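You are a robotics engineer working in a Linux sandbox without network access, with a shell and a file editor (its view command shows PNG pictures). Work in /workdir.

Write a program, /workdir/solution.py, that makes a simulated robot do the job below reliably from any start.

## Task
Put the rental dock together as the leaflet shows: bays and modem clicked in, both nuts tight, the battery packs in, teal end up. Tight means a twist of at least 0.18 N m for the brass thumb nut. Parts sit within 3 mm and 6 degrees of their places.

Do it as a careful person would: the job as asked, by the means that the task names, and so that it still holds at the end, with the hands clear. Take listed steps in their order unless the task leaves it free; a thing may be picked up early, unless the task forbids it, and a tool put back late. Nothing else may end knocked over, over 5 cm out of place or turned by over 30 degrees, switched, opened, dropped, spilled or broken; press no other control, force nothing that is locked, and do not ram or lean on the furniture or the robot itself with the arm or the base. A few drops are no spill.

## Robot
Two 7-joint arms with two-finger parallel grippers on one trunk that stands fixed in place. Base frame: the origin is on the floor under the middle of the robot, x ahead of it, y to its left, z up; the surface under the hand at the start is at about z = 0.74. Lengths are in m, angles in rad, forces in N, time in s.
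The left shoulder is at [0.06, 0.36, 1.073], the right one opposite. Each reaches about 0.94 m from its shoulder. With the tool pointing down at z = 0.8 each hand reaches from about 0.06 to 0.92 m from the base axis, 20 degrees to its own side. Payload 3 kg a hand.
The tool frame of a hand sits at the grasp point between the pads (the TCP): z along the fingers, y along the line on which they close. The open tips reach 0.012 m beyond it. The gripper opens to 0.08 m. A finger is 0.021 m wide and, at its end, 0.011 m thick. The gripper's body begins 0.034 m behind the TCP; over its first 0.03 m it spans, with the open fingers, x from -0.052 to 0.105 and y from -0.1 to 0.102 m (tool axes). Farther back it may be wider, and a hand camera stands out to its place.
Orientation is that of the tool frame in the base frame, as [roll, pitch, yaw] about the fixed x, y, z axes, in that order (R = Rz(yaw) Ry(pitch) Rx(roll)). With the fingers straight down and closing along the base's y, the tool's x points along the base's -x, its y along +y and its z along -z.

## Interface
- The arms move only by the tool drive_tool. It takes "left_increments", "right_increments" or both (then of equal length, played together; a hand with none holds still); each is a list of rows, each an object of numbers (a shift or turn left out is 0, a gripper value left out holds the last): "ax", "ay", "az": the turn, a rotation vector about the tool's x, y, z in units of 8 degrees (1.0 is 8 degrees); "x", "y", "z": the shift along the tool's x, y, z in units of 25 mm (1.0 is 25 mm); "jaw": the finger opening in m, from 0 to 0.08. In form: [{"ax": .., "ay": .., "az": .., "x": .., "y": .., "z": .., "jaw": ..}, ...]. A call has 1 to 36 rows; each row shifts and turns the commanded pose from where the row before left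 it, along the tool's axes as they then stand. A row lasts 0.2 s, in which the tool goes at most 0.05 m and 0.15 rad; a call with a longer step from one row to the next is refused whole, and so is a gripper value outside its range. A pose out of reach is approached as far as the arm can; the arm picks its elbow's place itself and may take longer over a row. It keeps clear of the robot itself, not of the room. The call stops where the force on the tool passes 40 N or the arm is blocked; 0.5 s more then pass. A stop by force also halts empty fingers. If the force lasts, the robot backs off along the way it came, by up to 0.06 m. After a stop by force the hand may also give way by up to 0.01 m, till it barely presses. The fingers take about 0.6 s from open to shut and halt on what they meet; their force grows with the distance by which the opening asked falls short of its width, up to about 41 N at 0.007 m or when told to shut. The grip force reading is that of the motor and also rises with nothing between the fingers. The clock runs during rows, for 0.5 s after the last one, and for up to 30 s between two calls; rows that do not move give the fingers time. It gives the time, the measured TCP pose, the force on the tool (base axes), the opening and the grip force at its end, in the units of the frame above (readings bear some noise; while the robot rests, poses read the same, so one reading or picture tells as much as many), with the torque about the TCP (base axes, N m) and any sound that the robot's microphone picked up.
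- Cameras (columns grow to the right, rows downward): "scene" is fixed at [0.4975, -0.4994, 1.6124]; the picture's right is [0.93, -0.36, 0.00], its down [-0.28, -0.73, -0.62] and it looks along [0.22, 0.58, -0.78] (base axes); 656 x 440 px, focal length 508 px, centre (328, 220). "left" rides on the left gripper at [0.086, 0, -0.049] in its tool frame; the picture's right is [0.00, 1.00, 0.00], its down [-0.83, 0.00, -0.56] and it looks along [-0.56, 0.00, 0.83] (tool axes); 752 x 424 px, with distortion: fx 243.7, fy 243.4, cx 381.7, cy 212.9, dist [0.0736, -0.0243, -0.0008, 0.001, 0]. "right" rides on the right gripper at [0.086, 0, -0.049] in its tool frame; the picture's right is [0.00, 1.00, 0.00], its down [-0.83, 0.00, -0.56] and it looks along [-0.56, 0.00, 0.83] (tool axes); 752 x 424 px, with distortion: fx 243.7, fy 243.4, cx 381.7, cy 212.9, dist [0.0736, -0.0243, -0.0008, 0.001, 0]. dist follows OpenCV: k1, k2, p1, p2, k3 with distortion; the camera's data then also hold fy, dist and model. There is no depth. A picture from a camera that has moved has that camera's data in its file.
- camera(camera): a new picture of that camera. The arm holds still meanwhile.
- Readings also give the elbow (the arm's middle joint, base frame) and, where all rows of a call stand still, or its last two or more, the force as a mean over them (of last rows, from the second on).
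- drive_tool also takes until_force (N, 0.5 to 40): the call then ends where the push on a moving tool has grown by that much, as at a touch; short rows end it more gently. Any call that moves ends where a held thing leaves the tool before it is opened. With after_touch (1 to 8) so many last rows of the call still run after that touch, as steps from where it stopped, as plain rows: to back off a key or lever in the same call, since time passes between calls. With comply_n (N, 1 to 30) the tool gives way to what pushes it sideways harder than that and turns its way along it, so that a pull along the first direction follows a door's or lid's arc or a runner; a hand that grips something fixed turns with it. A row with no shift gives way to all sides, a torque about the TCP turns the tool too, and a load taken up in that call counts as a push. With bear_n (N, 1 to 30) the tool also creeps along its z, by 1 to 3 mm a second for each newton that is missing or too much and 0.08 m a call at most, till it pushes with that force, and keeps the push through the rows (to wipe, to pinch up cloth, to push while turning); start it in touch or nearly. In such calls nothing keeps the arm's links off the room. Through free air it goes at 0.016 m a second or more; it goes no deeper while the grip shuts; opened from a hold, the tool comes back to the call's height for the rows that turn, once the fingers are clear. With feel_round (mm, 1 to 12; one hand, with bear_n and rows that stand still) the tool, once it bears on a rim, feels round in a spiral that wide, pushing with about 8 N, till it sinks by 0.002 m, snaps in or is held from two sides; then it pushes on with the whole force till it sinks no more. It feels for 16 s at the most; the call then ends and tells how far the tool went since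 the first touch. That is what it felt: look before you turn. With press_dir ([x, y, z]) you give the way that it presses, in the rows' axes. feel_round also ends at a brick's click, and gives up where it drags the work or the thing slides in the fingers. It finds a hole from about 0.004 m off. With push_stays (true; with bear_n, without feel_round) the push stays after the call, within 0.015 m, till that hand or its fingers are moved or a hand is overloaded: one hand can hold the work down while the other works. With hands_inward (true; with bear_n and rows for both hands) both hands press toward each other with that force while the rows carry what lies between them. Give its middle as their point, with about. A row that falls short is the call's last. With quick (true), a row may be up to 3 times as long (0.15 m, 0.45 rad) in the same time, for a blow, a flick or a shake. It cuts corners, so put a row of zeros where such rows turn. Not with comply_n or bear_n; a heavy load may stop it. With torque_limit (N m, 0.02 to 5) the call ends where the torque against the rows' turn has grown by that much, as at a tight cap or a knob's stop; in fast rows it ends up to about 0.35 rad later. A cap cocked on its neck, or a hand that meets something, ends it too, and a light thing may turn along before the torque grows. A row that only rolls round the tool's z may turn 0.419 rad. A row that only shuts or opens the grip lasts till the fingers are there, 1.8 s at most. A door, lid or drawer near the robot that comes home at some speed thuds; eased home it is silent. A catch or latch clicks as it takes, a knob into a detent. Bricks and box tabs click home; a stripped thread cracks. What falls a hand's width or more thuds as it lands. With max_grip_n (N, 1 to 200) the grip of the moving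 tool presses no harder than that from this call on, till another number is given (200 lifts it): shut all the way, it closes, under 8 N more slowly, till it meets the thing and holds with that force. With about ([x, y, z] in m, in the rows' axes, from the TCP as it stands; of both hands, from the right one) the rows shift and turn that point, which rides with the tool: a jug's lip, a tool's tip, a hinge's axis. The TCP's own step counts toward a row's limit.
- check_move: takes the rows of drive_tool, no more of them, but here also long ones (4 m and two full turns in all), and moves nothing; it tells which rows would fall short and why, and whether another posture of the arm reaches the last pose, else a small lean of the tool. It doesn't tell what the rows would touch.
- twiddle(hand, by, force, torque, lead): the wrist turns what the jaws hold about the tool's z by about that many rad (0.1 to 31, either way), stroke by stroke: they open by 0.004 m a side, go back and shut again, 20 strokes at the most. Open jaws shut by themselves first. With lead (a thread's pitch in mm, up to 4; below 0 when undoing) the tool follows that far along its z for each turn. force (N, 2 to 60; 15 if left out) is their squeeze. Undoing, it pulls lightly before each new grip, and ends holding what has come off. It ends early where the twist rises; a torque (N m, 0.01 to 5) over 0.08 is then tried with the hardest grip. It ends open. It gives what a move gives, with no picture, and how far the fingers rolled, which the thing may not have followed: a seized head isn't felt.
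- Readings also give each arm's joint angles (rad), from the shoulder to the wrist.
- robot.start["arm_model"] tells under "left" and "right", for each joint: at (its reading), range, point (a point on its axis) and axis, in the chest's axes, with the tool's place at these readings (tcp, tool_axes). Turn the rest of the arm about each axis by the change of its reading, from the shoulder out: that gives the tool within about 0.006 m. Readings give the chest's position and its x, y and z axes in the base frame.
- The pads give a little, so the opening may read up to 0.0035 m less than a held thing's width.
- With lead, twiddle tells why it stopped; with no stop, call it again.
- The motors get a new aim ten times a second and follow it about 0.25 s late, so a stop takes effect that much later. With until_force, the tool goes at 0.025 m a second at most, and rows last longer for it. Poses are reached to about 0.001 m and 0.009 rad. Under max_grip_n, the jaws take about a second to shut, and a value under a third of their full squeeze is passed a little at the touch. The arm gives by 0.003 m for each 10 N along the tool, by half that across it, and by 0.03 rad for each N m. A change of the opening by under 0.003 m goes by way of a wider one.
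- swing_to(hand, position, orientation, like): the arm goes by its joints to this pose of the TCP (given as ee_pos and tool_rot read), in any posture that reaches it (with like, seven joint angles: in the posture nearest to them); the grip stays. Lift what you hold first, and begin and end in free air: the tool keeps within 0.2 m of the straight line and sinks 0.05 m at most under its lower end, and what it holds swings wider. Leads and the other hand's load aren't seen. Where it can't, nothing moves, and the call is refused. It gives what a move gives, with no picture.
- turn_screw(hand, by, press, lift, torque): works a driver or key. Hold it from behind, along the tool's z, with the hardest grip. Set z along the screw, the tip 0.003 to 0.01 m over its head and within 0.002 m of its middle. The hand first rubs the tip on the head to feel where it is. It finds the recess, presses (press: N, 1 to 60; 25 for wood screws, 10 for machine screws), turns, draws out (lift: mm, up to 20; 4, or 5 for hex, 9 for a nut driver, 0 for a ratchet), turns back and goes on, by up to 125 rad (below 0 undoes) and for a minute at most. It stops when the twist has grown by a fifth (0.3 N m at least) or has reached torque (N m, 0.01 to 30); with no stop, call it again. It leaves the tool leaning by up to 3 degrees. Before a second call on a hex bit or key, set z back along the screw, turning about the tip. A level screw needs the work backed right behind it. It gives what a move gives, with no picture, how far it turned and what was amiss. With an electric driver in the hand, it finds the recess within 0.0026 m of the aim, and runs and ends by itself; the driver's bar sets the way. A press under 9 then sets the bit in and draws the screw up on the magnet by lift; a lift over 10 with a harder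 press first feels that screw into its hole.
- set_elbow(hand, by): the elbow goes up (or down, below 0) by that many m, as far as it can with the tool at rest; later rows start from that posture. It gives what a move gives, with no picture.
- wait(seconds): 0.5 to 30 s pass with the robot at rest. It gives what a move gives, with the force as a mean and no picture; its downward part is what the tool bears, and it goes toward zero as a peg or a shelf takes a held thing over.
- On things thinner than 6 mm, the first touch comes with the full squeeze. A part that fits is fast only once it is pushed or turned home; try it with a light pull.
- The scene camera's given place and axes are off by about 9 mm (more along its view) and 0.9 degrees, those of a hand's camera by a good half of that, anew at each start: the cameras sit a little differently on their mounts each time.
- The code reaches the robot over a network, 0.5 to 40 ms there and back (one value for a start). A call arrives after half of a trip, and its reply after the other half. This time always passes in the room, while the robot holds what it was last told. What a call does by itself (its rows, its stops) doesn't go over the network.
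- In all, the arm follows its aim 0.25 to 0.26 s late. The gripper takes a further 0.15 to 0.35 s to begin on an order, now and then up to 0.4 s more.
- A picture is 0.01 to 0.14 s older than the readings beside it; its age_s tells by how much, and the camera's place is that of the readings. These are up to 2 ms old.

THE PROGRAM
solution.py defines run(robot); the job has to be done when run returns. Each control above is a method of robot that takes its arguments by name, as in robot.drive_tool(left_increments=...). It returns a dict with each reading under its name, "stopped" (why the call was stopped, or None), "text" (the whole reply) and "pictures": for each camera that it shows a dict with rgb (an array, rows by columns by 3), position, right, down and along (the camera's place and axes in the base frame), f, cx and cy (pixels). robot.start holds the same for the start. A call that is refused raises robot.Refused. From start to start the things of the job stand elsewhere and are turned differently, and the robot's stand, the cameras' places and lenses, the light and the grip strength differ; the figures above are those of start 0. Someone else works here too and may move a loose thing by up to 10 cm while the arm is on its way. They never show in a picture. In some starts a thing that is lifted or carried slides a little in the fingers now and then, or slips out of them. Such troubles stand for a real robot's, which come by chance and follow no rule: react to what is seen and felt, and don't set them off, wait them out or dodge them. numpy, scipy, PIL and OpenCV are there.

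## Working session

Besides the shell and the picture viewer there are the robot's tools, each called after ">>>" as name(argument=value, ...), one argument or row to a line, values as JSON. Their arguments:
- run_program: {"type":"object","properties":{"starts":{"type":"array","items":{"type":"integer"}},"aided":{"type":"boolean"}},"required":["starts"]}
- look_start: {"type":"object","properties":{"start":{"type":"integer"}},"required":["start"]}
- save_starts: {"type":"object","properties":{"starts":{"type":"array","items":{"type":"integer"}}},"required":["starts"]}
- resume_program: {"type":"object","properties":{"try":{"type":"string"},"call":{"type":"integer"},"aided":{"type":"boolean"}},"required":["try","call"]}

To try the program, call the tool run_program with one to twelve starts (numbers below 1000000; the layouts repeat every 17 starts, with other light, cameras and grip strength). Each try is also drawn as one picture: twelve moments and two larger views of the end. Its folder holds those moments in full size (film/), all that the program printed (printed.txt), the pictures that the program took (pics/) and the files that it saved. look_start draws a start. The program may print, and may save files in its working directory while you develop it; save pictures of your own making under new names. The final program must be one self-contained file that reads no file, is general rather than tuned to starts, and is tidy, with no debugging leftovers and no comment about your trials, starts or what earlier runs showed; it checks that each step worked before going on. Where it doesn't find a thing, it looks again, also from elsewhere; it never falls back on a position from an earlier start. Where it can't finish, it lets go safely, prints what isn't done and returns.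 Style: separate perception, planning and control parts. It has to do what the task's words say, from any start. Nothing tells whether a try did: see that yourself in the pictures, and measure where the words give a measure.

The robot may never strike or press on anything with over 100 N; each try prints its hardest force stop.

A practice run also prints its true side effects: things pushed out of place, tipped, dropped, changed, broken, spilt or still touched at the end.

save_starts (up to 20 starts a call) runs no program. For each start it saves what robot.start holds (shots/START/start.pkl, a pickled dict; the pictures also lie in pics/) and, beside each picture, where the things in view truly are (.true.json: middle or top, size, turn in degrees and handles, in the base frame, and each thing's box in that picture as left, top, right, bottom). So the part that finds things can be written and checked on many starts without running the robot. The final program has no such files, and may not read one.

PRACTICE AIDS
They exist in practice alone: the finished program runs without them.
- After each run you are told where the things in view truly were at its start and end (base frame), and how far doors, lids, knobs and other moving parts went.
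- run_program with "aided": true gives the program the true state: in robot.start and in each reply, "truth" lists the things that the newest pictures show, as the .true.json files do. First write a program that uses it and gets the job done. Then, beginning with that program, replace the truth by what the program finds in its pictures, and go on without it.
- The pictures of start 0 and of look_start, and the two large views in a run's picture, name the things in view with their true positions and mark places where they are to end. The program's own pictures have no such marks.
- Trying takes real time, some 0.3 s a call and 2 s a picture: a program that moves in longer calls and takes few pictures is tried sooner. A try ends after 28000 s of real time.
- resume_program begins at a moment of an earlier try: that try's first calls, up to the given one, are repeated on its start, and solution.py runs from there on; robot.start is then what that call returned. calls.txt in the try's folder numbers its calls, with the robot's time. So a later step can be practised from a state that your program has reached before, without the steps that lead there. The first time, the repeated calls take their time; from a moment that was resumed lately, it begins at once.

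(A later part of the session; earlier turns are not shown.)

```bash
cd /workdir && cat mk.py && cat dev/hook.py
```

```text
import sys,glob,pickle,base64
# mk.py final | dev [stop=NAME] [resume=RUNDIR:STATE] [extra=FILE]
s=''.join(open(f).read() for f in sorted(glob.glob('/workdir/src/*.py')))
o=dict(a.split('=') for a in sys.argv[2:])
if sys.argv[1]=='dev':
    s+=open('/workdir/dev/hook.py').read()
    if 'stop' in o: s+='_STOP=%r\n'%o['stop']
    if 'resume' in o:
        d,k=o['resume'].split(':'); st=pickle.load(open(f'/workdir/runs/{d}/dev.pkl','rb'))['states'][int(k)]
        s+='_RESUME=%r\n'%base64.b64encode(pickle.dumps(st)); print('resume at call',st['calls'],st['step'])
    if 'extra' in o: s+=open(o['extra']).read()
open('/workdir/solution.py','w').write(s); exec(compile(s,'solution.py','exec'),{})

# ---------------- dev hook ----------------
import pickle as _pk, time as _tm, traceback as _tb, base64 as _b64
_S=dict(calls=0,pics=0,truth=[],job=None,log=[],views={},follows=[],states=[],t0=_tm.time())
_SH={'case':CASE,'cover':COVER,'bay':BAY,'modem':MODEM,'nut':NUT,'sign':SIGN,'pack':PACK,'board':BOARD}
_NM={v:k for k,v in _SH.items()}
def _log(*a):
    j=_S['job']; _S['log'].append('%4d %5.0f '%(_S['calls'],j.link.readings['clock'] if j else 0)+' '.join(str(x) for x in a))
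def _f(v,n=1): return '('+' '.join('%.*f'%(n,x) for x in v)+')'
def _err(t):
    nm={'modem':'plug'}.get(_NM[t.shape],_NM[t.shape]); c=[x for x in _S['truth'] if x['name'].endswith(nm)]
    if not c: return ''
    x=min(c,key=lambda x:np.linalg.norm(np.array(x['centre'])-t.middle))
    dy=0 if t.shape.round else np.degrees(wrap(heading(t.pose)-np.radians(x['yaw']+90),np.pi if t.shape.half_turn else 2*np.pi))
    return 'err%s y%.0f tilt%.1f/%s'%(_f((t.middle-x['centre'])*1e3),dy,np.degrees(tilt(t.pose)),x['tilt'])
class _Robot:
    def __init__(s,r): s.r=r; s.start=r.start; s.Refused=r.Refused
    def __getattr__(s,n):
        def f(**k):
            try: rep=getattr(s.r,n)(**k)
            except s.r.Refused as e: _log('REFUSED',n,e); raise
            _S['calls']+=1
            if n=='camera': _S['pics']+=1; _S['truth']=rep.get('truth',[])
            elif n=='check_move':
                if 'every row is in' not in rep['text']: _log('check',rep['text'][:200])
            else:
                h='left' if 'left_increments' in k else 'right'; heard=[l for l in rep['text'].split('\n') if 'heard' in l]
                if 'feel_round' in k: _log('   FEEL',[l for l in rep['text'].split('\n') if not l.startswith(('left_','right_','chest','clock'))])
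                if rep['stopped'] or heard or k.get('until_force',6) not in (6,7) or 'bear_n' in k or k.get('torque_limit')==0.22: _log('  ',n[:5],h[0],' '.join('%s=%s'%(a[:5],b) for a,b in k.items() if 'incr' not in a and a!='press_dir'),_f(rep[h+'_ee_pos'],4),'F',_f(rep[h+'_wrist_force']),'T%.2f'%rep[h+'_ft_torque'][2],'w',rep[h+'_width'],(rep['stopped'] or '')[:130].replace('stopped in ','').split(';')[0].replace(' (left hand)','').replace(' (right hand)','').replace('the force on the tool changed by as much as was asked','touch'),*heard)
            return rep
        return f
def _wrap(cls,name,before=None,after=None):
    g=getattr(cls,name)
    def f(self,*a,**k):
        c=before(self,*a,**k) if before else None
        try: r=g(self,*a,**k)
        except Trouble as e:
            if not getattr(e,'seen',0): _log('TROUBLE in',name,e); e.seen=1
            raise
        if after: after(self,r,c,*a,**k)
        return r
    setattr(cls,name,f)
def _snap(w): return dict(board=w.board.pose,case=w.case.pose,loose=[(_NM[t.shape],t.pose) for t in w.loose],built={k:(_NM[t.shape],t.pose) for k,t in w.built.items()})
def _view(s,v,c,pic):
    v.id=len(_S['views']); v.tool=s.pose
    _S['views'][v.id]=dict(side=s.side,pic=_S['pics'],data={k:x for k,x in pic.items() if k!='rgb'},tool=s.pose,opening=s.opening,gain=s.camera.gain,truth=_S['truth'])
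_wrap(Arm,'view',after=_view)
def _fb(w,t,views,spread=None,frame=None,near=None): return dict(world=_snap(w),index=w.around().index(t),views=[v.id for v in views],spread=spread,frame=frame,before=t.pose,calls=_S['calls'])
def _fa(w,r,c,t,views,spread=None,frame=None,near=None):
    c.update(ok=r,after=t.pose); _S['follows'].append(c); g=[t,*w.built.values()] if t is w.case else [t]
    a=agreement(g,views,[o for o in w.around() if o not in g]); m=t.shape.middle
    _log('   follow#%d'%(len(_S['follows'])-1),_NM[t.shape],'held' if frame is not None else '','ok' if r else 'LOST','%.2f/%d'%(a[0]/max(a[1],1),a[1]),'d',_f((apply(t.pose,m)-apply(c['before'],m))*1e3),_f(np.degrees(rotation_between(c['before'],t.pose))),_err(t))
_wrap(World,'follow',_fb,_fa)
def _sa(w,r,c,views):
    _S['follows'].append(dict(stock=True,world=c[1],views=[v.id for v in views]))
    _log('stock#%d'%(len(_S['follows'])-1),len(views),'views %.0fs'%(_tm.time()-c[0]),'missing',[p.name for p in w.missing()])
    tr=_S['truth']; _S['truth']=[x for v in views for x in _S['views'][v.id]['truth']]
    for t in [w.case]+w.loose:
        if t not in c[2]: _log('      ',_NM[t.shape],_f(t.middle,3),'%.2f'%share([t],views,w.around(t)),_err(t))
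    _S['truth']=tr
_wrap(World,'take_stock',lambda w,v:(_tm.time(),_snap(w),list(w.loose)),_sa)
_wrap(World,'spot_case',lambda *a:_tm.time(),lambda w,r,c,v:_log('spot',r,r and _err(w.case),'%.0fs'%(_tm.time()-c)))
_wrap(World,'calibrate',None,lambda w,r,c,v,v2:_log('calib',r,_err(w.case),_f([share([w.case],[x for x in v if x.camera is a.camera],[]) for a in _S['job'].arms.values()],2)))
def _adv(j,step,*a):
    _S['step']=step
    _S['states'].append(dict(calls=_S['calls'],step=step.name,world=_snap(j.world),mounts={h:(a.camera.mount,a.camera.gain) for h,a in j.arms.items()},done=list(j.done))); _log('==',step.name,'state',len(_S['states'])-1,'real %.0f'%(_tm.time()-_S['t0']))
_wrap(Job,'advance',_adv)
def _ch(j,t,c,step):
    if t is None: return _log('plan NONE')
    a,b=t.thing.pose@t.grasp.pose,t.goal@t.grasp.pose; _log('plan',t.side,t.thing.shape.name,'direct' if t.final else 'RELAY to '+_f(t.goal[:3,3],3)+' t%.0f'%np.degrees(tilt(t.goal)),'from',_f(t.thing.middle,3),'t%.0f w%.0f o%.0f lean %.1f/%.1f yaw %.1f/%.1f'%(np.degrees(tilt(t.thing.pose)),t.grasp.width*1e3,t.opening*1e3,lean(a),lean(b),hand_yaw(t.side,a),hand_yaw(t.side,b)),'cost %.2f %.0fs'%(t.grasp.cost,_tm.time()-c))
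_wrap(Job,'choose',lambda *a:_tm.time(),_ch)
_wrap(Job,'inspect',None,lambda j,r,c,a,t:_log('   inspect',_f((t.middle-apply(j.world.goal(_S['step']),t.shape.middle))*1e3),'tilt %.1f'%np.degrees(tilt(t.pose))))
_wrap(Arm,'take',None,lambda a,r,c,*x:_log('   took',a.opening,a.reading('grasp_force')))
_wrap(Arm,'screw',lambda a,s,h:_log('   screw',a.side,len(s),'lean %.1f h %.1f'%(lean(s[0]),h*1e3)),lambda a,r,c,*x:_log('   twist',r))
_wrap(Arm,'twist_tight',None,lambda a,r,c,*x:_log('   peak',r,'last',a.twist))
_wrap(Arm,'press',None,lambda a,r,c,*x:_log('   press',r,_f(a.reading('wrist_force'))))
_MOST=14
def _hb(j):
    _log('hunt',*[_f(p,3) for p in j.suspects])
    if j.hunts>=_MOST: raise RuntimeError('too many hunts')
_wrap(Job,'hunt',_hb)
_wrap(Arm,'drag',lambda a,m:_log('   drag',a.side,_f(m*1e3),'lean %.1f'%lean(a.pose)))
for _n in ('drag_free','approach','seize','lift','lower','insert','set_down','tighten','free_hands','survey','review','leave'): _wrap(Job,_n)
_wrap(Job,'__init__',None,lambda j,r,c,robot:_S.update(job=j))
def _restore(w,s):
    w.board=Thing(BOARD,s['board']); w.case=Thing(CASE,s['case']); w.loose=[Thing(_SH[n],p) for n,p in s['loose']]; w.built={k:Thing(_SH[n],p) for k,(n,p) in s['built'].items()}
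_run=run
_RESUME=None; _STOP=None
def run(robot):
    global STEPS
    if _RESUME:
        st=_pk.loads(_b64.b64decode(_RESUME)); STEPS=[s for s in STEPS if s.name not in st['done']]; _S['calls']=st['calls']
        def survey(j):
            _restore(j.world,st['world'])
            for h,a in j.arms.items(): a.camera.mount,a.camera.gain=st['mounts'][h]
        Job.survey=survey
    if _STOP: Job.review=lambda j:None
    if _STOP: STEPS=STEPS[:[s.name for s in STEPS].index(_STOP)+1]
    try: _run(_Robot(robot))
    except Exception: _log(_tb.format_exc()); raise
    finally:
        _log('end real %.0f'%(_tm.time()-_S['t0']))
        open('dev.txt','w').write('\n'.join(_S['log'])+'\n')
        _pk.dump(dict(views=_S['views'],follows=_S['follows'],states=_S['states'],mounts={h:a.camera.mount for h,a in _S['job'].arms.items()}),open('dev.pkl','wb'))
```

```bash
cd /workdir && cat src/40_control.py
```

```text
# ======================================================================================
# Control: the arms.
# ======================================================================================

NUT_OPENING = 0.034
AIMED_TWIST, LEAST_TWIST = 0.33, 0.25  # a weak grip slips round a nut before the first is reached


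class Trouble(Exception):
    """Something did not go as planned; places tell where to look for what has changed."""

    def __init__(self, message, *places):
        super().__init__(message)
        self.places = list(places)


class Slip(Trouble):
    """A part has left the fingers, through no fault of the plan."""


def rows_through(start, poses):
    """The rows of drive_tool that lead the tool from a pose through the others."""
    rows = []
    for before, after in zip([start, *poses], poses):
        step = np.r_[(inverse(before) @ after)[:3, 3] / 0.025, rotation_between(before, after) / np.radians(8)]
        rows.append(dict(zip(("x", "y", "z", "ax", "ay", "az"), map(float, step))))
    return rows


class Link:
    """The robot with its newest readings, and the number of clicks that it has heard."""

    def __init__(self, robot):
        self.robot, self.readings, self.clicks = robot, robot.start, 0

    def call(self, control, **arguments):
        try:
            self.readings = getattr(self.robot, control)(**arguments)
        except self.robot.Refused as refusal:
            raise Trouble(f"the robot refused {control}: {refusal}") from refusal
        self.clicks += any("snap" in line for line in self.readings["text"].splitlines() if "heard" in line)
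        return self.readings


class Arm:
    """One arm. While it carries a thing, hold is the thing's pose in the tool frame."""

    MOST_ROWS = 36

    def __init__(self, link, side):
        self.link, self.side, self.camera = link, side, Camera()
        self.load = self.hold = self.width = None

    def reading(self, name):
        return np.array(self.link.readings[f"{self.side}_{name}"])

    @property
    def pose(self):
        pose = shift(self.reading("ee_pos"))
        pose[:3, :3] = Rotation.from_euler("xyz", self.reading("tool_rot")).as_matrix()
        return pose

    @property
    def opening(self):
        return float(self.reading("width"))

    @property
    def holds_something(self):
        return self.load is not None and self.opening > self.width / 3

    def drive(self, rows, **options):
        """Plays rows; returns why they were stopped, if they were."""
        for first in range(0, len(rows), self.MOST_ROWS):
            reply = self.link.call("drive_tool", **{f"{self.side}_increments": rows[first:first + self.MOST_ROWS]},
                                   **options)
            self._mind_load()
            if reply["stopped"]:
                return reply["stopped"]
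        return None

    def _mind_load(self):
        if self.load:
            self.load.pose = self.pose @ self.hold
            if not self.holds_something:
                raise Slip(f"the {self.load.shape.name} slipped out of the fingers", self.load.middle)

    def _path(self, corners, step, turn_step, ramp):
        return [pose for start, end in zip([self.pose, *corners], corners) if not np.allclose(start, end)
                for pose in between(self.side, start, end, step, turn_step, ramp)]

    def can_follow(self, *legs):
        """Whether all these lists of corners are ways, and in reach one after the other."""
        if not all(len(leg) for leg in legs):
            return False
        rows = rows_through(self.pose, self._path([corner for leg in legs for corner in leg], 0.3, 1.0, 1)) or [{}]
        try:
            reply = self.link.robot.check_move(**{f"{self.side}_increments": rows})
        except self.link.robot.Refused:
            return False
        return "every row is in reach" in reply["text"]

    def glide(self, *corners, step=0.04):
        """Moves through free air in straight lines."""
        stopped = self.drive(rows_through(self.pose, self._path(corners, step, 0.14, 3)))
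        if stopped or np.linalg.norm((self.pose - corners[-1])[:3, 3]) > 0.012:
            raise Trouble(f"the {self.side} arm did not get where it was sent ({stopped})")

    def rise(self, height):
        """Draws the hand back and goes up to a height, as far as the arm can."""
        clear = backed_off(self.pose, 0.03)
        self.drive(rows_through(self.pose, self._path([clear, lifted_clear(self.side, clear, height)], 0.015, 0.1, 3)))

    def swing(self, pose):
        """Goes by the joints to a pose high up, in a posture like that of the start."""
        self.link.call("swing_to", hand=self.side, position=pose[:3, 3].tolist(),
                       orientation=Rotation.from_matrix(pose[:3, :3]).as_euler("xyz").tolist(),
                       like=list(self.link.robot.start[f"{self.side}_joint angles"]))

    def align(self, pose, point=(0, 0, 0), tolerance=0.25 * MM):
        """Comes to a pose in free air so that a point of the tool frame is exactly in its place."""
        for _ in range(4):
            miss = apply(pose, point) - apply(self.pose, point)
            angle = np.linalg.norm(rotation_between(self.pose, pose))
            if np.linalg.norm(miss[:2]) < tolerance and abs(miss[2]) < MM and angle < 0.012:
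                return
            if self.feel(pose, 6, 5 * MM, 0.1):
                raise Trouble(f"the {self.side} hand touched something where it should be free", self.pose[:3, 3])

    def feel(self, pose, force, step=MM, turn_step=0.02):
        """Moves to a pose unless the push grows by force on the way; returns whether it did."""
        return bool(self.drive(rows_through(self.pose, self._path([pose], step, turn_step, 1)), until_force=force))

    def feel_round(self, force):
        """Searches in a small spiral for the opening under the held part, and presses it in."""
        self.drive([{}] * 2, bear_n=force, feel_round=4, press_dir=(-self.pose[2, :3]).tolist())

    def press(self, force):
        """Pushes the held part down, harder if need be, and eases off again; tells whether it has clicked."""
        clicks = self.link.clicks
        for depth in (0.015, 0.03):
            aim = raised(self.pose, -depth)
            if not self.feel(aim, force):
                self.drive(rows_through(aim, between(self.side, aim, self.pose, 5 * MM, 0.1)))
            if self.link.clicks > clicks:
                return True
        return False

    def wedge(self):
        """Turns the held card in its slot till it touches both walls, so that it cannot lean, and lets go of it."""
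        axis = shift(self.load.middle)
        poses = [axis @ turn(Z * angle) @ inverse(axis) @ self.pose for angle in np.linspace(0.003, 0.08, 26)]
        self.drive(rows_through(self.pose, poses), torque_limit=0.22)
        self.release(gaps=[WIDE_GAP])

    def drag(self, move):
        """Presses the fingertips lightly on what lies under them, draws it along and lifts them."""
        if self.feel(backed_off(self.pose, -0.033), 2.5):
            poses = [self.pose] * 5 + self._path([shift(move) @ self.pose], 7 * MM, 0.1, 3)
            self.drive(rows_through(self.pose, poses), bear_n=5, press_dir=(-self.pose[2, :3]).tolist())
        self.glide(backed_off(self.pose, 0.04), step=0.015)

    def grip(self, opening):
        self.drive([{"jaw": float(opening)}])

    def take(self, thing, grasp):
        """Shuts the fingers on a thing that lies between them."""
        self.grip(0)
        self.link.call("wait", seconds=0.5)
        if not max(grasp.width - 4.5 * MM, 0.3 * MM) < self.opening < grasp.width + 1.5 * MM:
            raise Trouble(f"the fingers did not close well on the {thing.shape.name}", thing.middle)
        meant = thing.pose @ grasp.pose
        miss = np.r_[(inverse(self.pose) @ meant)[:3, 3], rotation_between(self.pose, meant)] * (1, 0, 1, 0, 1, 0)
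        self.load, self.hold, self.width = thing, nudge(miss) @ inverse(grasp.pose), grasp.width

    def release(self, gaps=(0.4 * MM, 2.2 * MM)):
        """Lets go in stages, so as not to jolt the thing, and draws the hand back."""
        self.load = None
        for gap in gaps:
            self.grip(opening_for(self.width, gap))
        self.glide(backed_off(self.pose, 0.04), step=0.015)

    @property
    def twist(self):
        """The torque with which something resists a clockwise turn about the vertical."""
        return self.reading("ft_torque")[2]

    def twist_tight(self, last):
        """Turns a nut on in small steps till it is tight, the pads slip or the last pose is reached."""
        twists, axis = [self.twist], shift(apply(last, Z * 6 * MM))
        while twists[-1] < AIMED_TWIST and hand_yaw(self.side, self.pose) > hand_yaw(self.side, last):
            self.drive(rows_through(self.pose, [axis @ turn(Z * -0.05) @ inverse(axis) @ self.pose]))
            twists.append(self.twist)
            if max(twists) > max(twists[-1] + 0.08, 0.2):
                break
        return max(twists)

    def screw(self, stroke, height):
        """Turns the nut between the open fingers down its thread, stroke by stroke; tells whether it gets tight."""
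        back = []
        for _ in range(int(1.6 * THREAD_LENGTH / THREAD_LEAD / STROKE_STEP / (len(stroke) - 1)) + 4):
            self.drive(back + [{"jaw": 0.0}])
            poses = [raised(pose, max(height - THREAD_LEAD * STROKE_STEP * k, 0)) for k, pose in enumerate(stroke)]
            seated = self.drive(rows_through(poses[0], poses[1:]), torque_limit=0.1)
            tight = bool(seated) and self.twist_tight(poses[-1]) >= LEAST_TWIST
            self.grip(NUT_OPENING)
            if tight:
                return True
            turned = hand_yaw(self.side, poses[0]) - hand_yaw(self.side, self.pose)
            height = max(height - THREAD_LEAD * turned, 0)
            *passed, nearest = [raised(pose, height) for pose in stroke[:int(abs(turned) / STROKE_STEP) + 1]]
            back = rows_through(self.pose, self._path([nearest], 0.01, 0.1, 1) + passed[::-1])
        return False

    def view(self, picture):
        return View(picture, self.camera, [Thing(finger_shape(self.opening, 1.5), self.pose)])

    def look(self):
        """A picture, taken once the arm has come to rest."""
        for _ in range(4):
            before = self.pose
            self.link.call("wait", seconds=0.5)
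            if abs(self.pose - before)[:3, 3].max() < 0.35 * MM and abs(self.pose - before).max() < 0.003:
                break
        self._mind_load()
        return self.view(self.link.robot.camera(camera=self.side)["pictures"][self.side])
```

```bash
cd /workdir && cat src/50_job.py
```

```text
# ======================================================================================
# The job.
# ======================================================================================

# Views as (target's place and height in millimetres from the case, the hand's yaw, the camera's slant).
# Yaws are those of the left hand; the right hand mirrors them.
RING = [((23, 19, 30), 0.7, 0.3), ((30, 0, 30), 0, 0.75), ((19, -23, 30), -0.9, 0.2),
        ((0, -30, 30), -1.6, 0.65), ((-26, -15, 30), -2.6, 0.45)]
ZONES = {
    "left": [((80, 300, 10), -1.3, 0.5), ((-60, 120, 10), -0.5, 0.15), ((190, 220, 10), 0, 0.6),
             ((30, 280, 10), 0.6, 0.45)],
    "right": [((200, 0, 10), -1.3, 0.5), ((-70, -60, 10), -0.3, 0.15), ((70, -250, 50), 0.5, 0.5)],
}
CLOSE_UPS = [(0.5, 0.25), (-0.7, 0.5), (-2.0, 0.35)]
ATTEMPTS = 12


class Job:
    def __init__(self, robot):
        self.link, self.world = Link(robot), World()
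        self.arms = {side: Arm(self.link, side) for side in SHOULDERS}
        self.done, self.clicked = [], []
        self.shunned = []  # tool poses that have failed in the present step
        self.suspects = []  # places where something may have changed
        self.hunts = 0

    # ---- Getting about -----------------------------------------------------------------

    def is_parked(self, side):
        return abs(self.arms[side].pose - PARKING[side]).max() < 0.03

    def park(self, side):
        arm = self.arms[side]
        if not self.is_parked(side):
            corners = self.way(arm, PARKING[side])
            if arm.can_follow(corners):
                arm.glide(*corners)
            else:
                arm.rise(PARKING[side][2, 3])
                arm.swing(PARKING[side])

    def use(self, side):
        """That arm, with the other one out of its way."""
        self.park("left" if side == "right" else "right")
        return self.arms[side]

    def way(self, arm, pose):
        return route(self.world, arm.side, arm.pose, pose, arm.load, arm.hold)

    def travel(self, arm, pose):
        """Goes up, across and down to a pose; once things have gone astray, it feels its way down."""
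        corners = self.way(arm, pose)
        if not corners:
            raise Trouble(f"there is no free way for the {arm.side} arm")
        arm.glide(*corners[:-1 if self.hunts else None])
        if self.hunts and arm.feel(pose, 6, 5 * MM, 0.1):
            raise Trouble(f"the {arm.side} hand touched something on its way down", pose[:3, 3])

    # ---- Looking -----------------------------------------------------------------------

    def look_from(self, side, sights):
        """Pictures of (target, yaw, slant) sights by one hand, leaving out those that it cannot reach."""
        arm, views = self.use(side), []
        arm.grip(WIDEST)
        for target, yaw, slant in sights:
            yaw *= np.sign(SHOULDERS[side][1])
            corners = self.way(arm, viewpoint(side, np.array(target), yaw, slant, 0.23))
            if arm.can_follow(corners):
                arm.glide(*corners)
                views.append(arm.look())
        return views

    def on_board(self, sights):
        return [(apply(self.world.board.pose, np.array(place) * MM), yaw, slant) for place, yaw, slant in sights]

    def find_case(self, attempt):
        world = self.world
        views = [] if attempt else [arm.view(self.link.robot.start["pictures"][side])
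                                    for side, arm in self.arms.items()]
        for side, y in (("left", 0.12 - 0.06 * attempt), ("right", -0.12)):
            views += self.look_from(side, [((0.68, y, 0.86), -0.5 * attempt, 0.35)])
            if world.spot_case(views):
                return views
        raise Trouble("the case is nowhere to be seen")

    def survey(self):
        """Finds the case, calibrates the hand cameras on it and finds all parts."""
        for attempt in range(3):
            wide, ring = self.find_case(attempt), []
            for side in SHOULDERS:
                ring += self.look_from(side, self.on_board(RING))
                wide += self.look_from(side, self.on_board(ZONES[side]))
            if self.world.calibrate(ring, wide):
                self.world.expect_in_stands()
                self.world.take_stock(wide + ring[1::2])
                return
        raise Trouble("the pictures of the case do not fit together")

    def hunt(self):
        """Finds anew what lies where there was trouble, then looks all over the board until nothing is missing.

        Each hunt looks from elsewhere."""
        world, views, rounds, veer = self.world, [], [], 0.5 * np.sin(2.4 * self.hunts)
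        self.hunts += 1
        while self.suspects:
            place = np.r_[self.suspects[0][:2], BOARD_LEVEL]
            self.suspects = [other for other in self.suspects if np.linalg.norm((other - place)[:2]) > 0.03]
            for thing in [thing for thing in world.loose if np.linalg.norm((thing.middle - place)[:2]) < 0.035]:
                world.forget(thing)
            side = min(SHOULDERS, key=lambda side: np.linalg.norm(place - SHOULDERS[side]))
            rounds.append((side, [(place, *angles) for angles in CLOSE_UPS]))
        for side, sights in rounds + [(side, self.on_board(ZONES[side] + RING[::2])) for side in SHOULDERS]:
            views += self.look_from(side, [(target, yaw + veer, slant) for target, yaw, slant in sights])
            if views:
                world.take_stock(views)
            if not world.missing():
                return

    def check_load(self, arm, views):
        """Sees how the part sits in the fingers; its weight may pivot it the more, the farther out it hangs."""
        frame = hanging(arm.pose)
        lever = abs(apply(inverse(frame), arm.load.middle)[0])
        seen = self.world.follow(arm.load, views, (SLIDING + np.r_[0, 0, 0, 0, lever, 0], PIVOTING), frame)
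        arm.hold = inverse(arm.pose) @ arm.load.pose
        return seen

    def check_dock(self, views):
        if not self.world.follow(self.world.case, views):
            raise Trouble("the dock is not where it was", self.world.case.middle)

    # ---- Handling ----------------------------------------------------------------------

    @contextmanager
    def shunning(self, pose):
        """Makes later plans avoid a tool pose if there is trouble on the way to it."""
        try:
            yield
        except Trouble as trouble:
            self.shunned += [] if isinstance(trouble, Slip) else [pose]
            raise

    def first_feasible(self, transfers):
        """The first of the transfers that its arm can carry out, if any."""
        refused = {side: [] for side in SHOULDERS}
        for transfer in transfers:
            side, thing, grasp = transfer[:3]
            pick, place = ends = np.array([thing.pose, transfer.goal]) @ grasp.pose
            if np.any(resembling(ends, refused[side])):
                continue
            arm = self.use(side)
            fetch = self.way(arm, backed_off(pick, HOVER)), [pick]
            if arm.can_follow(*fetch, route(self.world, side, pick, place, thing, inverse(grasp.pose))):
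                return transfer
            refused[side].append(place if arm.can_follow(*fetch) else pick)
            self.shunned.append(refused[side][-1])
        return None

    def choose(self, step):
        """The best transfer toward a step, if there is any.

        What lies on the dock goes first. A part that cannot go on from where it is, or else its neighbour, is moved."""
        world = self.world
        hand_costs = np.array([0.1 * self.is_parked(side) for side in SHOULDERS])
        things = [thing for thing in world.loose if thing.shape is step.part]
        strays = [thing for thing in world.loose if world.on_dock(thing)]
        neighbours = [other for other in world.loose if other.shape not in STANDS and other.shape is not step.part
                      and any(np.linalg.norm(other.middle - thing.middle) < 0.13 for thing in things)]
        for movers, goal in (([thing for thing in strays if thing not in things], None),
                             ([thing for thing in strays if thing in things], world.goal(step)),
                             ([thing for thing in things if thing not in strays], world.goal(step)),
                             (things, None), (neighbours, None)):
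            transfer = self.first_feasible(plans(world, movers, goal, hand_costs, self.shunned))
            if transfer:
                return transfer
        return None

    def approach(self, arm, thing, tool):
        """Brings the hand to just above a pose in a thing's frame, looking twice whether all is as planned."""
        world, planned, views = self.world, thing.pose @ tool, []
        with self.shunning(planned):
            self.travel(arm, backed_off(planned, HOVER))
        near = [other for other in world.loose if np.linalg.norm(other.middle - thing.middle) < 0.15]
        for height, watched in ((0.03, near), (0.027, [thing])):
            views.append(arm.look())
            if not world.follow(thing, views) or world.drop_absent(views[-1:], watched):
                raise Trouble(f"something has changed round the {thing.shape.name}", thing.middle)
            if abs(thing.pose @ tool - planned)[:3, 3].max() > 6 * MM:
                raise Trouble(f"the {thing.shape.name} has moved", thing.middle)
            arm.align(backed_off(thing.pose @ tool, height), tolerance=0.6 * MM)

    def seize(self, arm, transfer):
        """Takes hold of a thing. Fingers that are to end just above the ground feel for it."""
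        thing, grasp = transfer.thing, transfer.grasp
        arm.grip(transfer.opening)
        self.approach(arm, thing, grasp.pose)
        pose = thing.pose @ grasp.pose
        with self.shunning(pose):
            skims = apply(pose, finger_points(transfer.opening))[:, 2].min() < thing.bottom + 1.5 * MM
            touched = (arm.feel(backed_off(pose, 4 * MM * skims), 4, 2.5 * MM)
                       or skims and arm.feel(backed_off(pose, -2 * MM), 2.5, 0.5 * MM))
            if np.linalg.norm((arm.pose - pose)[:3, 3]) > (2.5 if touched else 4) * MM:
                raise Trouble(f"the hand does not get down to the {thing.shape.name}", thing.middle)
            if touched:
                arm.glide(backed_off(arm.pose, 0.5 * MM))
            arm.take(thing, grasp)

    def lift(self, arm):
        """Lifts what the hand has taken hold of and sees how it hangs."""
        thing, pose = arm.load, arm.pose
        with self.shunning(pose):
            if arm.feel(raised(pose, 0.04), 7, 5 * MM) or not self.check_load(arm, [arm.look()]):
                arm.feel(pose, 10, 2 * MM)
                arm.release()
                raise Trouble(f"the {thing.shape.name} does not come up with the hand as it should", thing.middle)

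    def drag_free(self, part):
        """Slides a part that no hand can take away from what is in the way, and finds it anew."""
        things = [thing for thing in self.world.loose if thing.shape is part]
        for thing in things:
            for side, start, end in drags(self.world, thing, self.shunned)[:8]:
                arm = self.use(side)
                if arm.can_follow(self.way(arm, backed_off(start, HOVER)), [start, end]):
                    arm.grip(0)
                    self.approach(arm, thing, inverse(thing.pose) @ start)
                    self.shunned.append(start)
                    arm.drag(end[:3, 3] - start[:3, 3])
                    self.suspects.append(thing.middle)
                    return self.hunt()
        raise Trouble(f"no hand can get at a {part.name}", *(thing.middle for thing in things[:1]))

    def lower(self, arm, base, goal, entry, inside, push=0):
        """Lowers the held part to a goal on the board or the case, and presses it home if it is to click.

        It meets the first rim at the height entry and is past all rims below the height inside."""
        place, clicks = inverse(base.pose) @ goal, self.link.clicks

        def above(height):
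            return raised(base.pose @ place, height) @ inverse(arm.hold)

        def height():
            return arm.pose[2, 3] - above(0)[2, 3]

        def check():
            views = [arm.look()]
            self.check_load(arm, views)
            if base is self.world.case:
                self.check_dock(views)

        with self.shunning(above(0)):
            self.travel(arm, above(entry + 0.025))
            for _ in range(3):
                check()
                arm.align(above(entry + 9 * MM), arm.hold[:3, 3], 0.6 * MM)
                check()
                arm.align(above(entry + 4 * MM), arm.hold[:3, 3])
                arm.feel(above(-3 * MM), 4)
                for _ in range(2):
                    if height() > inside:
                        arm.feel_round(max(push, 8))
                if self.link.clicks > clicks or height() < inside and (not push or arm.press(push)):
                    return
                arm.glide(raised(arm.pose, entry + 0.02 - height()), step=0.01)
            raise Trouble(f"the {arm.load.shape.name} does not go into its place", goal[:3, 3])

    def set_down(self, arm, goal):
        """Puts the held part on the board or into a stand."""
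        thing, bare = arm.load, Terrain([self.world.board])
        rim = -bare.gaps(apply(goal, thing.shape.skin), bare.wide).min()
        self.lower(arm, self.world.board, goal, max(rim, 0), 12 * MM)
        arm.release()
        thing.pose = goal

    def insert(self, arm, step, goal):
        """Puts the part that was seized into its place in the dock and looks how it sits."""
        thing = arm.load
        in_socket = step.push and np.linalg.norm((goal - thing.pose)[:3, 3]) < step.inside
        if not (in_socket and arm.press(step.push)):
            self.lift(arm)
            self.lower(arm, self.world.case, goal, step.entry, step.inside, step.push)
        if step.push:
            self.clicked.append(step.name)
        if step.part is SIGN:
            arm.wedge()
        else:
            arm.release()
        thing.pose = raised(thing.pose, (goal - thing.pose)[2, 3] * (step.part is not NUT))
        self.inspect(arm, thing)

    def inspect(self, arm, thing):
        """Fits a part in the dock to a new picture."""
        views = [arm.look()]
        self.check_dock(views)
        if not self.world.follow(thing, views, [SEATED * (1, 1, 4 if thing.shape is NUT else 1, 1, 1, 1)], thing.pose):
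            raise Trouble(f"the {thing.shape.name} is not seen in its place", thing.middle)

    def tighten(self, step):
        """Runs a nut that sits on its stud down and twists it tight."""
        world, nut = self.world, self.world.built[step.name]
        height = np.clip(nut.pose[2, 3] - world.goal(step)[2, 3], 0, THREAD_LENGTH)
        for side, stroke in strokes(world.terrain(nut), world.goal(step), NUT_OPENING):
            arm = self.use(side)
            corners = self.way(arm, raised(stroke[0], height + 0.025))
            if arm.can_follow(corners, stroke[::4], stroke[-1:]):
                break
        else:
            raise Trouble(f"no hand can turn {step.name}")
        arm.grip(NUT_OPENING)
        self.travel(arm, corners[-1])
        seat = world.goal(step)
        self.check_dock([arm.look()])
        stroke = shift((world.goal(step) - seat)[:3, 3]) @ stroke
        arm.align(raised(stroke[0], height + 0.022))
        if arm.feel(raised(stroke[0], height), 5, 2.5 * MM):
            raise Trouble(f"the hand touched something on its way to {step.name}", nut.middle)
        tight = arm.screw(stroke, height)
        arm.glide(raised(arm.pose, 0.04), step=0.015)
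        nut.pose = world.goal(step)
        self.inspect(arm, nut)
        if not tight or nut.pose[2, 3] > world.goal(step)[2, 3] + 2 * MM:
            raise Trouble(f"{step.name} is not tight", nut.middle)

    # ---- The steps ---------------------------------------------------------------------

    def is_placed(self, step):
        """Whether a step's part sits in its place, and has clicked if it is to."""
        return (not step.push or step.name in self.clicked) and self.world.adopt(step)

    def carry(self, transfer, step):
        arm = self.arms[transfer.side]
        self.seize(arm, transfer)
        if transfer.final:
            self.insert(arm, step, transfer.goal)
        else:
            self.lift(arm)
            self.set_down(arm, transfer.goal)

    def advance(self, step):
        """Works toward a step by one transfer; tells whether the step is done."""
        for other in STEPS:
            if other.part is step.part and other.name not in self.done:
                self.is_placed(other)
        if not self.is_placed(step):
            if step.name in self.clicked:
                raise Trouble(f"the {step.name} has clicked but is not seen in its place", self.world.goal(step)[:3, 3])
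            transfer = self.choose(step)
            if transfer:
                self.carry(transfer, step)
            else:
                self.drag_free(step.part)
            return False
        if step.part is NUT:
            self.tighten(step)
        return True

    def let_go(self, arm):
        """Lowers what a hand still holds till it touches, lets go of it and takes the hand up."""
        if arm.holds_something:
            arm.feel(raised(arm.pose, -0.2), 3, 3 * MM)
            arm.release()
        arm.load = None
        if arm.pose[2, 3] < 0.93:
            arm.grip(opening_for(arm.opening, 2.2 * MM))
            arm.rise(0.94)

    def free_hands(self):
        """Puts down what a hand still holds; what was last in a hand has to be found anew."""
        for arm in self.arms.values():
            thing = arm.load
            if arm.holds_something:
                grasp = Grasp(inverse(arm.hold), arm.width, 0)
                for goal in set_downs(self.world, arm.side, thing, grasp, self.shunned):
                    if arm.can_follow(self.way(arm, goal @ grasp.pose)):
                        self.set_down(arm, goal)
                        break
            self.let_go(arm)
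            if thing:
                self.suspects.append(thing.middle)

    def carry_out(self, step):
        """Works at a step until it is done, looking round anew after each trouble."""
        troubled, self.shunned = False, []
        for _ in range(ATTEMPTS):
            try:
                if troubled or self.world.missing():
                    self.free_hands()
                    self.hunt()
                    troubled = False
                if self.advance(step):
                    return
            except Trouble as trouble:
                print(f"{step.name}: {trouble}")
                troubled = True
                self.suspects += trouble.places
                self.world.doubt(step)
        raise Trouble(f"the {step.name} could not be fitted")

    def review(self):
        """Looks at the finished dock from all round and puts right what sits in it loosely and has shifted."""
        world = self.world
        views = self.look_from("right", self.on_board(RING[::2]))
        self.check_dock(views)
        steps = [step for step in STEPS if step.host]
        for step in steps:
            world.doubt(step)
            if not world.follow(world.loose[-1], views, [SEATED], world.loose[-1].pose):
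                world.loose.pop()
            if not self.is_placed(step):
                self.done.remove(step.name)

    def work(self):
        self.survey()
        for first_pass in (True, False):
            for step in STEPS:
                if step.name not in self.done:
                    self.carry_out(step)
                    self.done.append(step.name)
            if first_pass:
                self.review()

    def leave(self):
        for arm in self.arms.values():
            self.let_go(arm)
        for side in SHOULDERS:
            self.park(side)


def run(robot):
    job = Job(robot)
    for stage in (job.work, job.free_hands, job.leave):
        try:
            stage()
        except Trouble as trouble:
            print(f"Stopped: {trouble}")
    undone = [step.name for step in STEPS if step.name not in job.done]
    print("Not done: " + ", ".join(undone) if undone else "The dock is put together.")
```

```bash
cd /workdir && python mk.py dev && cat dev/cs.py dev/sg.py dev/brief.py && ls runs | tail -5
```

```text
import sys,pickle,numpy as np,re
for r in sys.argv[1:]:
    out=[];step=''
    for l in open(r+'/dev.txt'):
        m=re.search(r'== (.*) state',l)
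        if m: step=m.group(1)
        if ' screw ' in l: step+='S'
        m=re.search(r'follow#(\d+) case .* d \((\S+) (\S+) \S+\) \(\S+ \S+ (\S+)\)',l)
        if m:
            x,y,a=map(float,m.groups()[1:])
            if np.hypot(x,y)>1.6 or abs(a)>0.6: out.append('%s#%s(%.1f %.1f %.1f°)'%(step,m.group(1),x,y,a))
    print(r[5:],' '.join(out))
import sys,pickle,numpy as np,re,os
for r in sys.argv[1:]:
    try: d=pickle.load(open(r+'/dev.pkl','rb'))
    except Exception as e: continue
    src=open(r+'/solution.py').read(); seq=[]; V=d['views'].values() if isinstance(d.get('views'),dict) else []
    for v in V:
        t={x['name'].split()[-1]:x for x in v.get('truth',[])}
        if 'sign' in t and 'cover' in t:
            c,s=t['cover'],t['sign']; a=np.radians(c['yaw']+90); dd=(np.array(s['centre'])-c['centre'])*1e3
            x,y=dd[0]*np.cos(a)+dd[1]*np.sin(a),-dd[0]*np.sin(a)+dd[1]*np.cos(a)
            if abs(x-48)<8 and abs(dd[2]-48)<3: seq.append('%.0f/%s/%.0f'%(x-48.1,s['tilt'],(s['yaw']-c['yaw']+90)%180-90))
    pl=[l for l in open(r+'/dev.txt') if 'plan' in l and 'sign' in l]
    if seq: print(r[5:],'W' if 'def wedge' in src else '-',re.findall(r'w\d+ o\d+ lean \S+',pl[-1]) if pl else '',' '.join(seq[::max(1,len(seq)//7)]),'|',seq[-1])
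# brief.py RUN [from to] : condensed log
import sys,re
L=open(f'/workdir/runs/{sys.argv[1]}/dev.txt').read().splitlines()
a,b=(int(sys.argv[2]),int(sys.argv[3])) if len(sys.argv)>2 else (0,10**9); full=len(sys.argv)>2
for l in L:
    l=re.sub(' +',' ',l).strip()
    try: n=int(l.split()[0])
    except: print(l); continue
    if not a<=n<=b: continue
    if not full:
        if 'follow#' in l:
            sh=float(re.search(r' (\d\.\d\d)/',l)[1]); e=re.search(r'err\(([^)]*)\)',l); d=re.search(r' d \(([^)]*)\)',l)
            em=max(abs(float(x)) for x in e[1].split()) if e else 0; dm=max(abs(float(x)) for x in d[1].split())
            if sh>0.52 and em<2.6 and dm<4 and 'LOST' not in l: continue
        elif re.search(r'drive . (until|bear|torq)',l) and 'heard' not in l or 'heard: snap' in l or ' took ' in l or ' screw ' in l or ' spot ' in l or ' plan ' in l and 'direct' in l or ' == ' in l: continue
        elif re.match(r'\d+ \d+ (case|cover|bay|nut|modem|pack|sign) \(',l):
            e=re.search(r'err\(([^)]*)\)',l)
            if e and max(abs(float(x)) for x in e[1].split())<2 and float(l.split(') ')[1].split()[0])>0.65 and 'tilt0.0' in l: continue
        l=re.sub(r'FEEL .*touch: (\[[^]]*\]).*',r'FEEL \1',l)
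        if re.match(r'\d+ \d+ (hunt|inspect|calib|case \(|check )',l) or 'missing []' in l: continue
    print(l[:170])
037_start96
037_start97
037_start98
038_start92
038_start95
```

>>> run_program(
  starts=[95,92,94,96],
  aided=true,
)

```text
start 95: the program ran to its end; ended at 1070 s after 664 calls; force stops 0; side effects: none; picture: runs/039_start95/film.png
truly, at the start (base frame, m): dock cover middle [0.82, 0.06, 0.771], turned -90.0 degrees; rent sign middle [0.815, -0.2, 0.803], turned -90.0 degrees; slim battery pack middle [0.625, -0.12, 0.808], turned -90.0 degrees; slim battery pack middle [0.625, -0.175, 0.808], turned -90.0 degrees; slim battery pack middle [0.625, -0.23, 0.808], turned -90.0 degrees; charging bay middle [0.568, 0.277, 0.773], turned -3.0 degrees; charging bay middle [0.669, 0.301, 0.773], turned 88.0 degrees; charging bay middle [0.818, 0.364, 0.773], turned -161.0 degrees; modem plug middle [0.607, 0.272, 0.763], turned -60.0 degrees; brass thumb nut middle [0.9, 0.206, 0.756], turned 166.0 degrees; brass thumb nut middle [0.529, 0.192, 0.756], turned 85.0 degrees; rental dock case middle [0.65, 0.06, 0.783], turned -90.0 degrees
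truly, at the end (base frame, m): dock cover middle [0.652, 0.062, 0.807], turned -91.0 degrees; rent sign middle [0.699, 0.062, 0.855], turned -90.0 degrees; slim battery pack middle [0.636, 0.107, 0.828], turned -91.0 degrees; slim battery pack middle [0.637, 0.061, 0.828], turned -90.0 degrees; slim battery pack middle [0.636, 0.016, 0.828], turned -91.0 degrees; charging bay middle [0.637, 0.107, 0.785], turned -91.0 degrees; charging bay middle [0.636, 0.062, 0.785], turned 90.0 degrees; charging bay middle [0.636, 0.017, 0.785], turned -91.0 degrees; brass thumb nut middle [0.635, -0.033, 0.808], turned 50.0 degrees; brass thumb nut middle [0.637, 0.157, 0.808], turned 91.0 degrees
The dock is put together.

start 92: the program ran to its end; ended at 1143 s after 696 calls; force stops 0; side effects: none; picture: runs/039_start92/film.png
truly, at the start (base frame, m): dock cover middle [0.82, 0.06, 0.771], turned -90.0 degrees; rent sign middle [0.815, -0.2, 0.803], turned -90.0 degrees; slim battery pack middle [0.625, -0.12, 0.808], turned -90.0 degrees; slim battery pack middle [0.625, -0.175, 0.808], turned -90.0 degrees; slim battery pack middle [0.625, -0.23, 0.808], turned -90.0 degrees; charging bay middle [0.86, 0.297, 0.773], turned 143.0 degrees; charging bay middle [0.615, 0.252, 0.773], turned 5.0 degrees; charging bay middle [0.773, 0.364, 0.773], turned -145.0 degrees; modem plug middle [0.838, 0.219, 0.763], turned -98.0 degrees; brass thumb nut middle [0.652, 0.419, 0.756], turned 107.0 degrees; brass thumb nut middle [0.744, 0.289, 0.756], turned 6.0 degrees; rental dock case middle [0.65, 0.06, 0.783], turned -90.0 degrees
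truly, at the end (base frame, m): dock cover middle [0.651, 0.065, 0.807], turned -91.0 degrees; rent sign middle [0.698, 0.064, 0.855], turned -90.0 degrees; slim battery pack middle [0.635, 0.109, 0.828], turned -91.0 degrees; slim battery pack middle [0.636, 0.066, 0.828], turned -91.0 degrees; slim battery pack middle [0.635, 0.019, 0.828], turned -90.0 degrees; charging bay middle [0.635, 0.02, 0.785], turned -90.0 degrees; charging bay middle [0.636, 0.11, 0.785], turned 89.0 degrees; charging bay middle [0.635, 0.065, 0.785], turned -91.0 degrees; brass thumb nut middle [0.634, -0.03, 0.808], turned 114.0 degrees; brass thumb nut middle [0.636, 0.16, 0.808], turned -68.0 degrees
The dock is put together.

start 94: the program ran to its end; ended at 1163 s after 697 calls; force stops 0; side effects: none; picture: runs/039_start94/film.png
truly, at the start (base frame, m): dock cover middle [0.82, -0.04, 0.771], turned -90.0 degrees; rent sign middle [0.815, -0.3, 0.803], turned -90.0 degrees; slim battery pack middle [0.625, -0.22, 0.808], turned -90.0 degrees; slim battery pack middle [0.625, -0.275, 0.808], turned -90.0 degrees; slim battery pack middle [0.625, -0.33, 0.808], turned -90.0 degrees; charging bay middle [0.527, 0.191, 0.773], turned 5.0 degrees; charging bay middle [0.542, -0.052, 0.773], turned 150.0 degrees; charging bay middle [0.859, 0.206, 0.773], turned 88.0 degrees; modem plug middle [0.576, 0.303, 0.763], turned 96.0 degrees; brass thumb nut middle [0.692, 0.266, 0.756], turned -166.0 degrees; brass thumb nut middle [0.755, 0.15, 0.756], turned 8.0 degrees; rental dock case middle [0.65, -0.04, 0.783], turned -90.0 degrees; rental dock board middle [0.735, -0.04, 0.758], turned -90.0 degrees
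truly, at the end (base frame, m): dock cover middle [0.649, -0.04, 0.807], turned -90.0 degrees; rent sign middle [0.697, -0.039, 0.855], turned -89.0 degrees; slim battery pack middle [0.634, 0.006, 0.828], turned -91.0 degrees; slim battery pack middle [0.635, -0.039, 0.828], turned -90.0 degrees; slim battery pack middle [0.635, -0.086, 0.828], turned -90.0 degrees; charging bay middle [0.635, -0.04, 0.785], turned 90.0 degrees; charging bay middle [0.635, 0.005, 0.785], turned -91.0 degrees; charging bay middle [0.634, -0.085, 0.785], turned -90.0 degrees; brass thumb nut middle [0.634, -0.135, 0.808], turned -107.0 degrees; brass thumb nut middle [0.635, 0.055, 0.808], turned -31.0 degrees
The dock is put together.

start 96: the program ran to its end; ended at 1095 s after 671 calls; force stops 0; side effects: none; picture: runs/039_start96/film.png
truly, at the start (base frame, m): dock cover middle [0.833, 0.007, 0.771], turned 81.0 degrees; rent sign middle [0.815, -0.3, 0.803], turned -90.0 degrees; slim battery pack middle [0.625, -0.22, 0.808], turned -90.0 degrees; slim battery pack middle [0.625, -0.275, 0.808], turned -90.0 degrees; slim battery pack middle [0.625, -0.33, 0.808], turned -90.0 degrees; charging bay middle [0.806, 0.227, 0.773], turned -170.0 degrees; charging bay middle [0.737, 0.278, 0.773], turned -65.0 degrees; charging bay middle [0.664, 0.202, 0.773], turned 106.0 degrees; modem plug middle [0.542, 0.226, 0.763], turned -100.0 degrees; brass thumb nut middle [0.53, 0.168, 0.756], turned 170.0 degrees; brass thumb nut middle [0.684, 0.351, 0.751], turned 15.0 degrees; rental dock case middle [0.65, -0.04, 0.783], turned -90.0 degrees; rental dock board middle [0.735, -0.04, 0.758], turned -90.0 degrees
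truly, at the end (base frame, m): dock cover middle [0.653, -0.04, 0.807], turned -91.0 degrees; rent sign middle [0.701, -0.04, 0.855], turned -90.0 degrees; slim battery pack middle [0.639, 0.004, 0.828], turned -91.0 degrees; slim battery pack middle [0.637, -0.04, 0.828], turned -91.0 degrees; slim battery pack middle [0.637, -0.086, 0.828], turned -91.0 degrees; charging bay middle [0.638, -0.04, 0.785], turned -91.0 degrees; charging bay middle [0.637, -0.085, 0.785], turned -91.0 degrees; charging bay middle [0.638, 0.005, 0.785], turned 89.0 degrees; brass thumb nut middle [0.639, 0.055, 0.808], turned 171.0 degrees; brass thumb nut middle [0.637, -0.135, 0.808], turned -75.0 degrees
The dock is put together.
```

```bash
cd /workdir && for s in 95 92 94 96; do echo "--- $s"; grep -E "peak|twist|press |REFUSED|TROUBLE|took" runs/039_start$s/dev.txt | cut -c1-150; done; python dev/cs.py runs/039*; python dev/sg.py runs/039*
```

```text
--- 95
 102   139    took 0.0229 21.1
 118   163    press True (3.2 1.1 -1.4)
 139   190    took 0.0224 21.0
 157   214    press True (0.5 -0.8 -2.7)
 177   239    took 0.0224 21.5
 219   287    took 0.029 20.9
 255   330    took 0.0711 21.1
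 287   374    took 0.0243 21.3
 370   572    peak 0.32 last 0.23
 371   573    twist True
 387   593    took 0.0252 21.2
 489   827    peak 0.14 last 0.14
 499   839    peak 0.29 last 0.18
 500   840    twist True
 519   865    took 0.0554 20.6
 553   910    took 0.0619 21.2
 588   960    took 0.0147 20.6
 624  1010    took 0.0619 21.1
--- 92
 104   145    took 0.0224 21.4
 145   201    took 0.0226 21.2
 185   252    took 0.0222 20.8
 223   303    took 0.0292 21.1
 241   331    press True (1.1 1.2 -1.0)
 265   359    took 0.0709 20.5
 303   407    took 0.0251 20.9
 387   611    peak 0.1 last 0.1
 393   620    peak 0.33 last 0.33
 394   622    twist True
 414   644    took 0.0249 21.2
 517   881    peak 0.39 last 0.39
 518   883    twist True
 537   913    took 0.0551 20.9
 577   964    took 0.0617 21.3
 617  1019    took 0.0146 21.2
 657  1084    took 0.0615 21.3
--- 94
 101   139    took 0.0223 23.5
 115   161    press True (1.7 -1.6 -2.0)
 133   184    took 0.0223 23.3
 149   206    press True (4.2 1.2 -1.4)
 172   239    took 0.0226 23.3
 189   266    press True (-2.6 2.5 0.5)
 209   292    took 0.029 23.0
 227   320    press True (1.9 0.4 -0.9)
 251   357    took 0.071 23.1
 287   410    took 0.0243 23.1
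 365   606    peak 0.34 last 0.34
 366   608    twist True
 384   628    took 0.0242 23.5
 494   882    peak 0.42 last 0.42
 495   884    twist True
 511   906    took 0.0554 22.4
 548   956    took 0.0618 23.1
 585  1007    took 0.0146 22.7
 624  1060    took 0.0616 22.7
 674  1131    took 0.0553 23.2
--- 96
 108   148    took 0.0222 33.1
 125   170    press True (0.7 -1.2 -2.7)
 144   194    took 0.0223 32.9
 179   239    took 0.022 33.1
 196   263    press True (0.8 -1.9 -4.4)
 214   288    took 0.0286 32.8
 233   314    press True (-0.5 -0.2 1.4)
 251   336    took 0.0711 32.6
 290   391    took 0.0246 33.3
 373   589    peak 0.33 last 0.33
 374   590    twist True
 393   615    took 0.0247 32.7
 500   862    peak 0.35 last 0.35
 501   863    twist True
 522   888    took 0.0554 33.1
 556   934    took 0.0616 32.8
 595   988    took 0.0145 32.6
 632  1038    took 0.0615 32.8
039_start92 bay 1#9(-1.3 2.0 0.2°)
039_start94 
039_start95 
039_start96 
039_start92 W ['w56 o64 lean 0.0/0.0'] -1/1/1 -1/1/1 -1/1/1 -1/1/1 -1/1/1 -1/1/1 -1/1/1 -1/1/1 | -1/1/1
039_start94 W ['w56 o64 lean 0.0/0.0'] -2/2/0 -2/2/0 -2/3/0 -2/3/0 -2/3/0 -2/3/0 -2/3/0 -2/3/0 -0/0/1 | -0/0/1
039_start95 W ['w56 o64 lean 0.0/0.0'] -1/1/1 -1/1/1 -1/1/1 -1/1/1 -1/1/1 -1/1/1 -1/1/1 -1/1/1 | -1/1/1
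039_start96 W ['w56 o64 lean 0.0/0.0'] -0/1/1 -0/1/1 -0/1/1 -0/1/1 -0/1/1 -0/1/1 -0/1/1 -0/1/1 | -0/1/1
```

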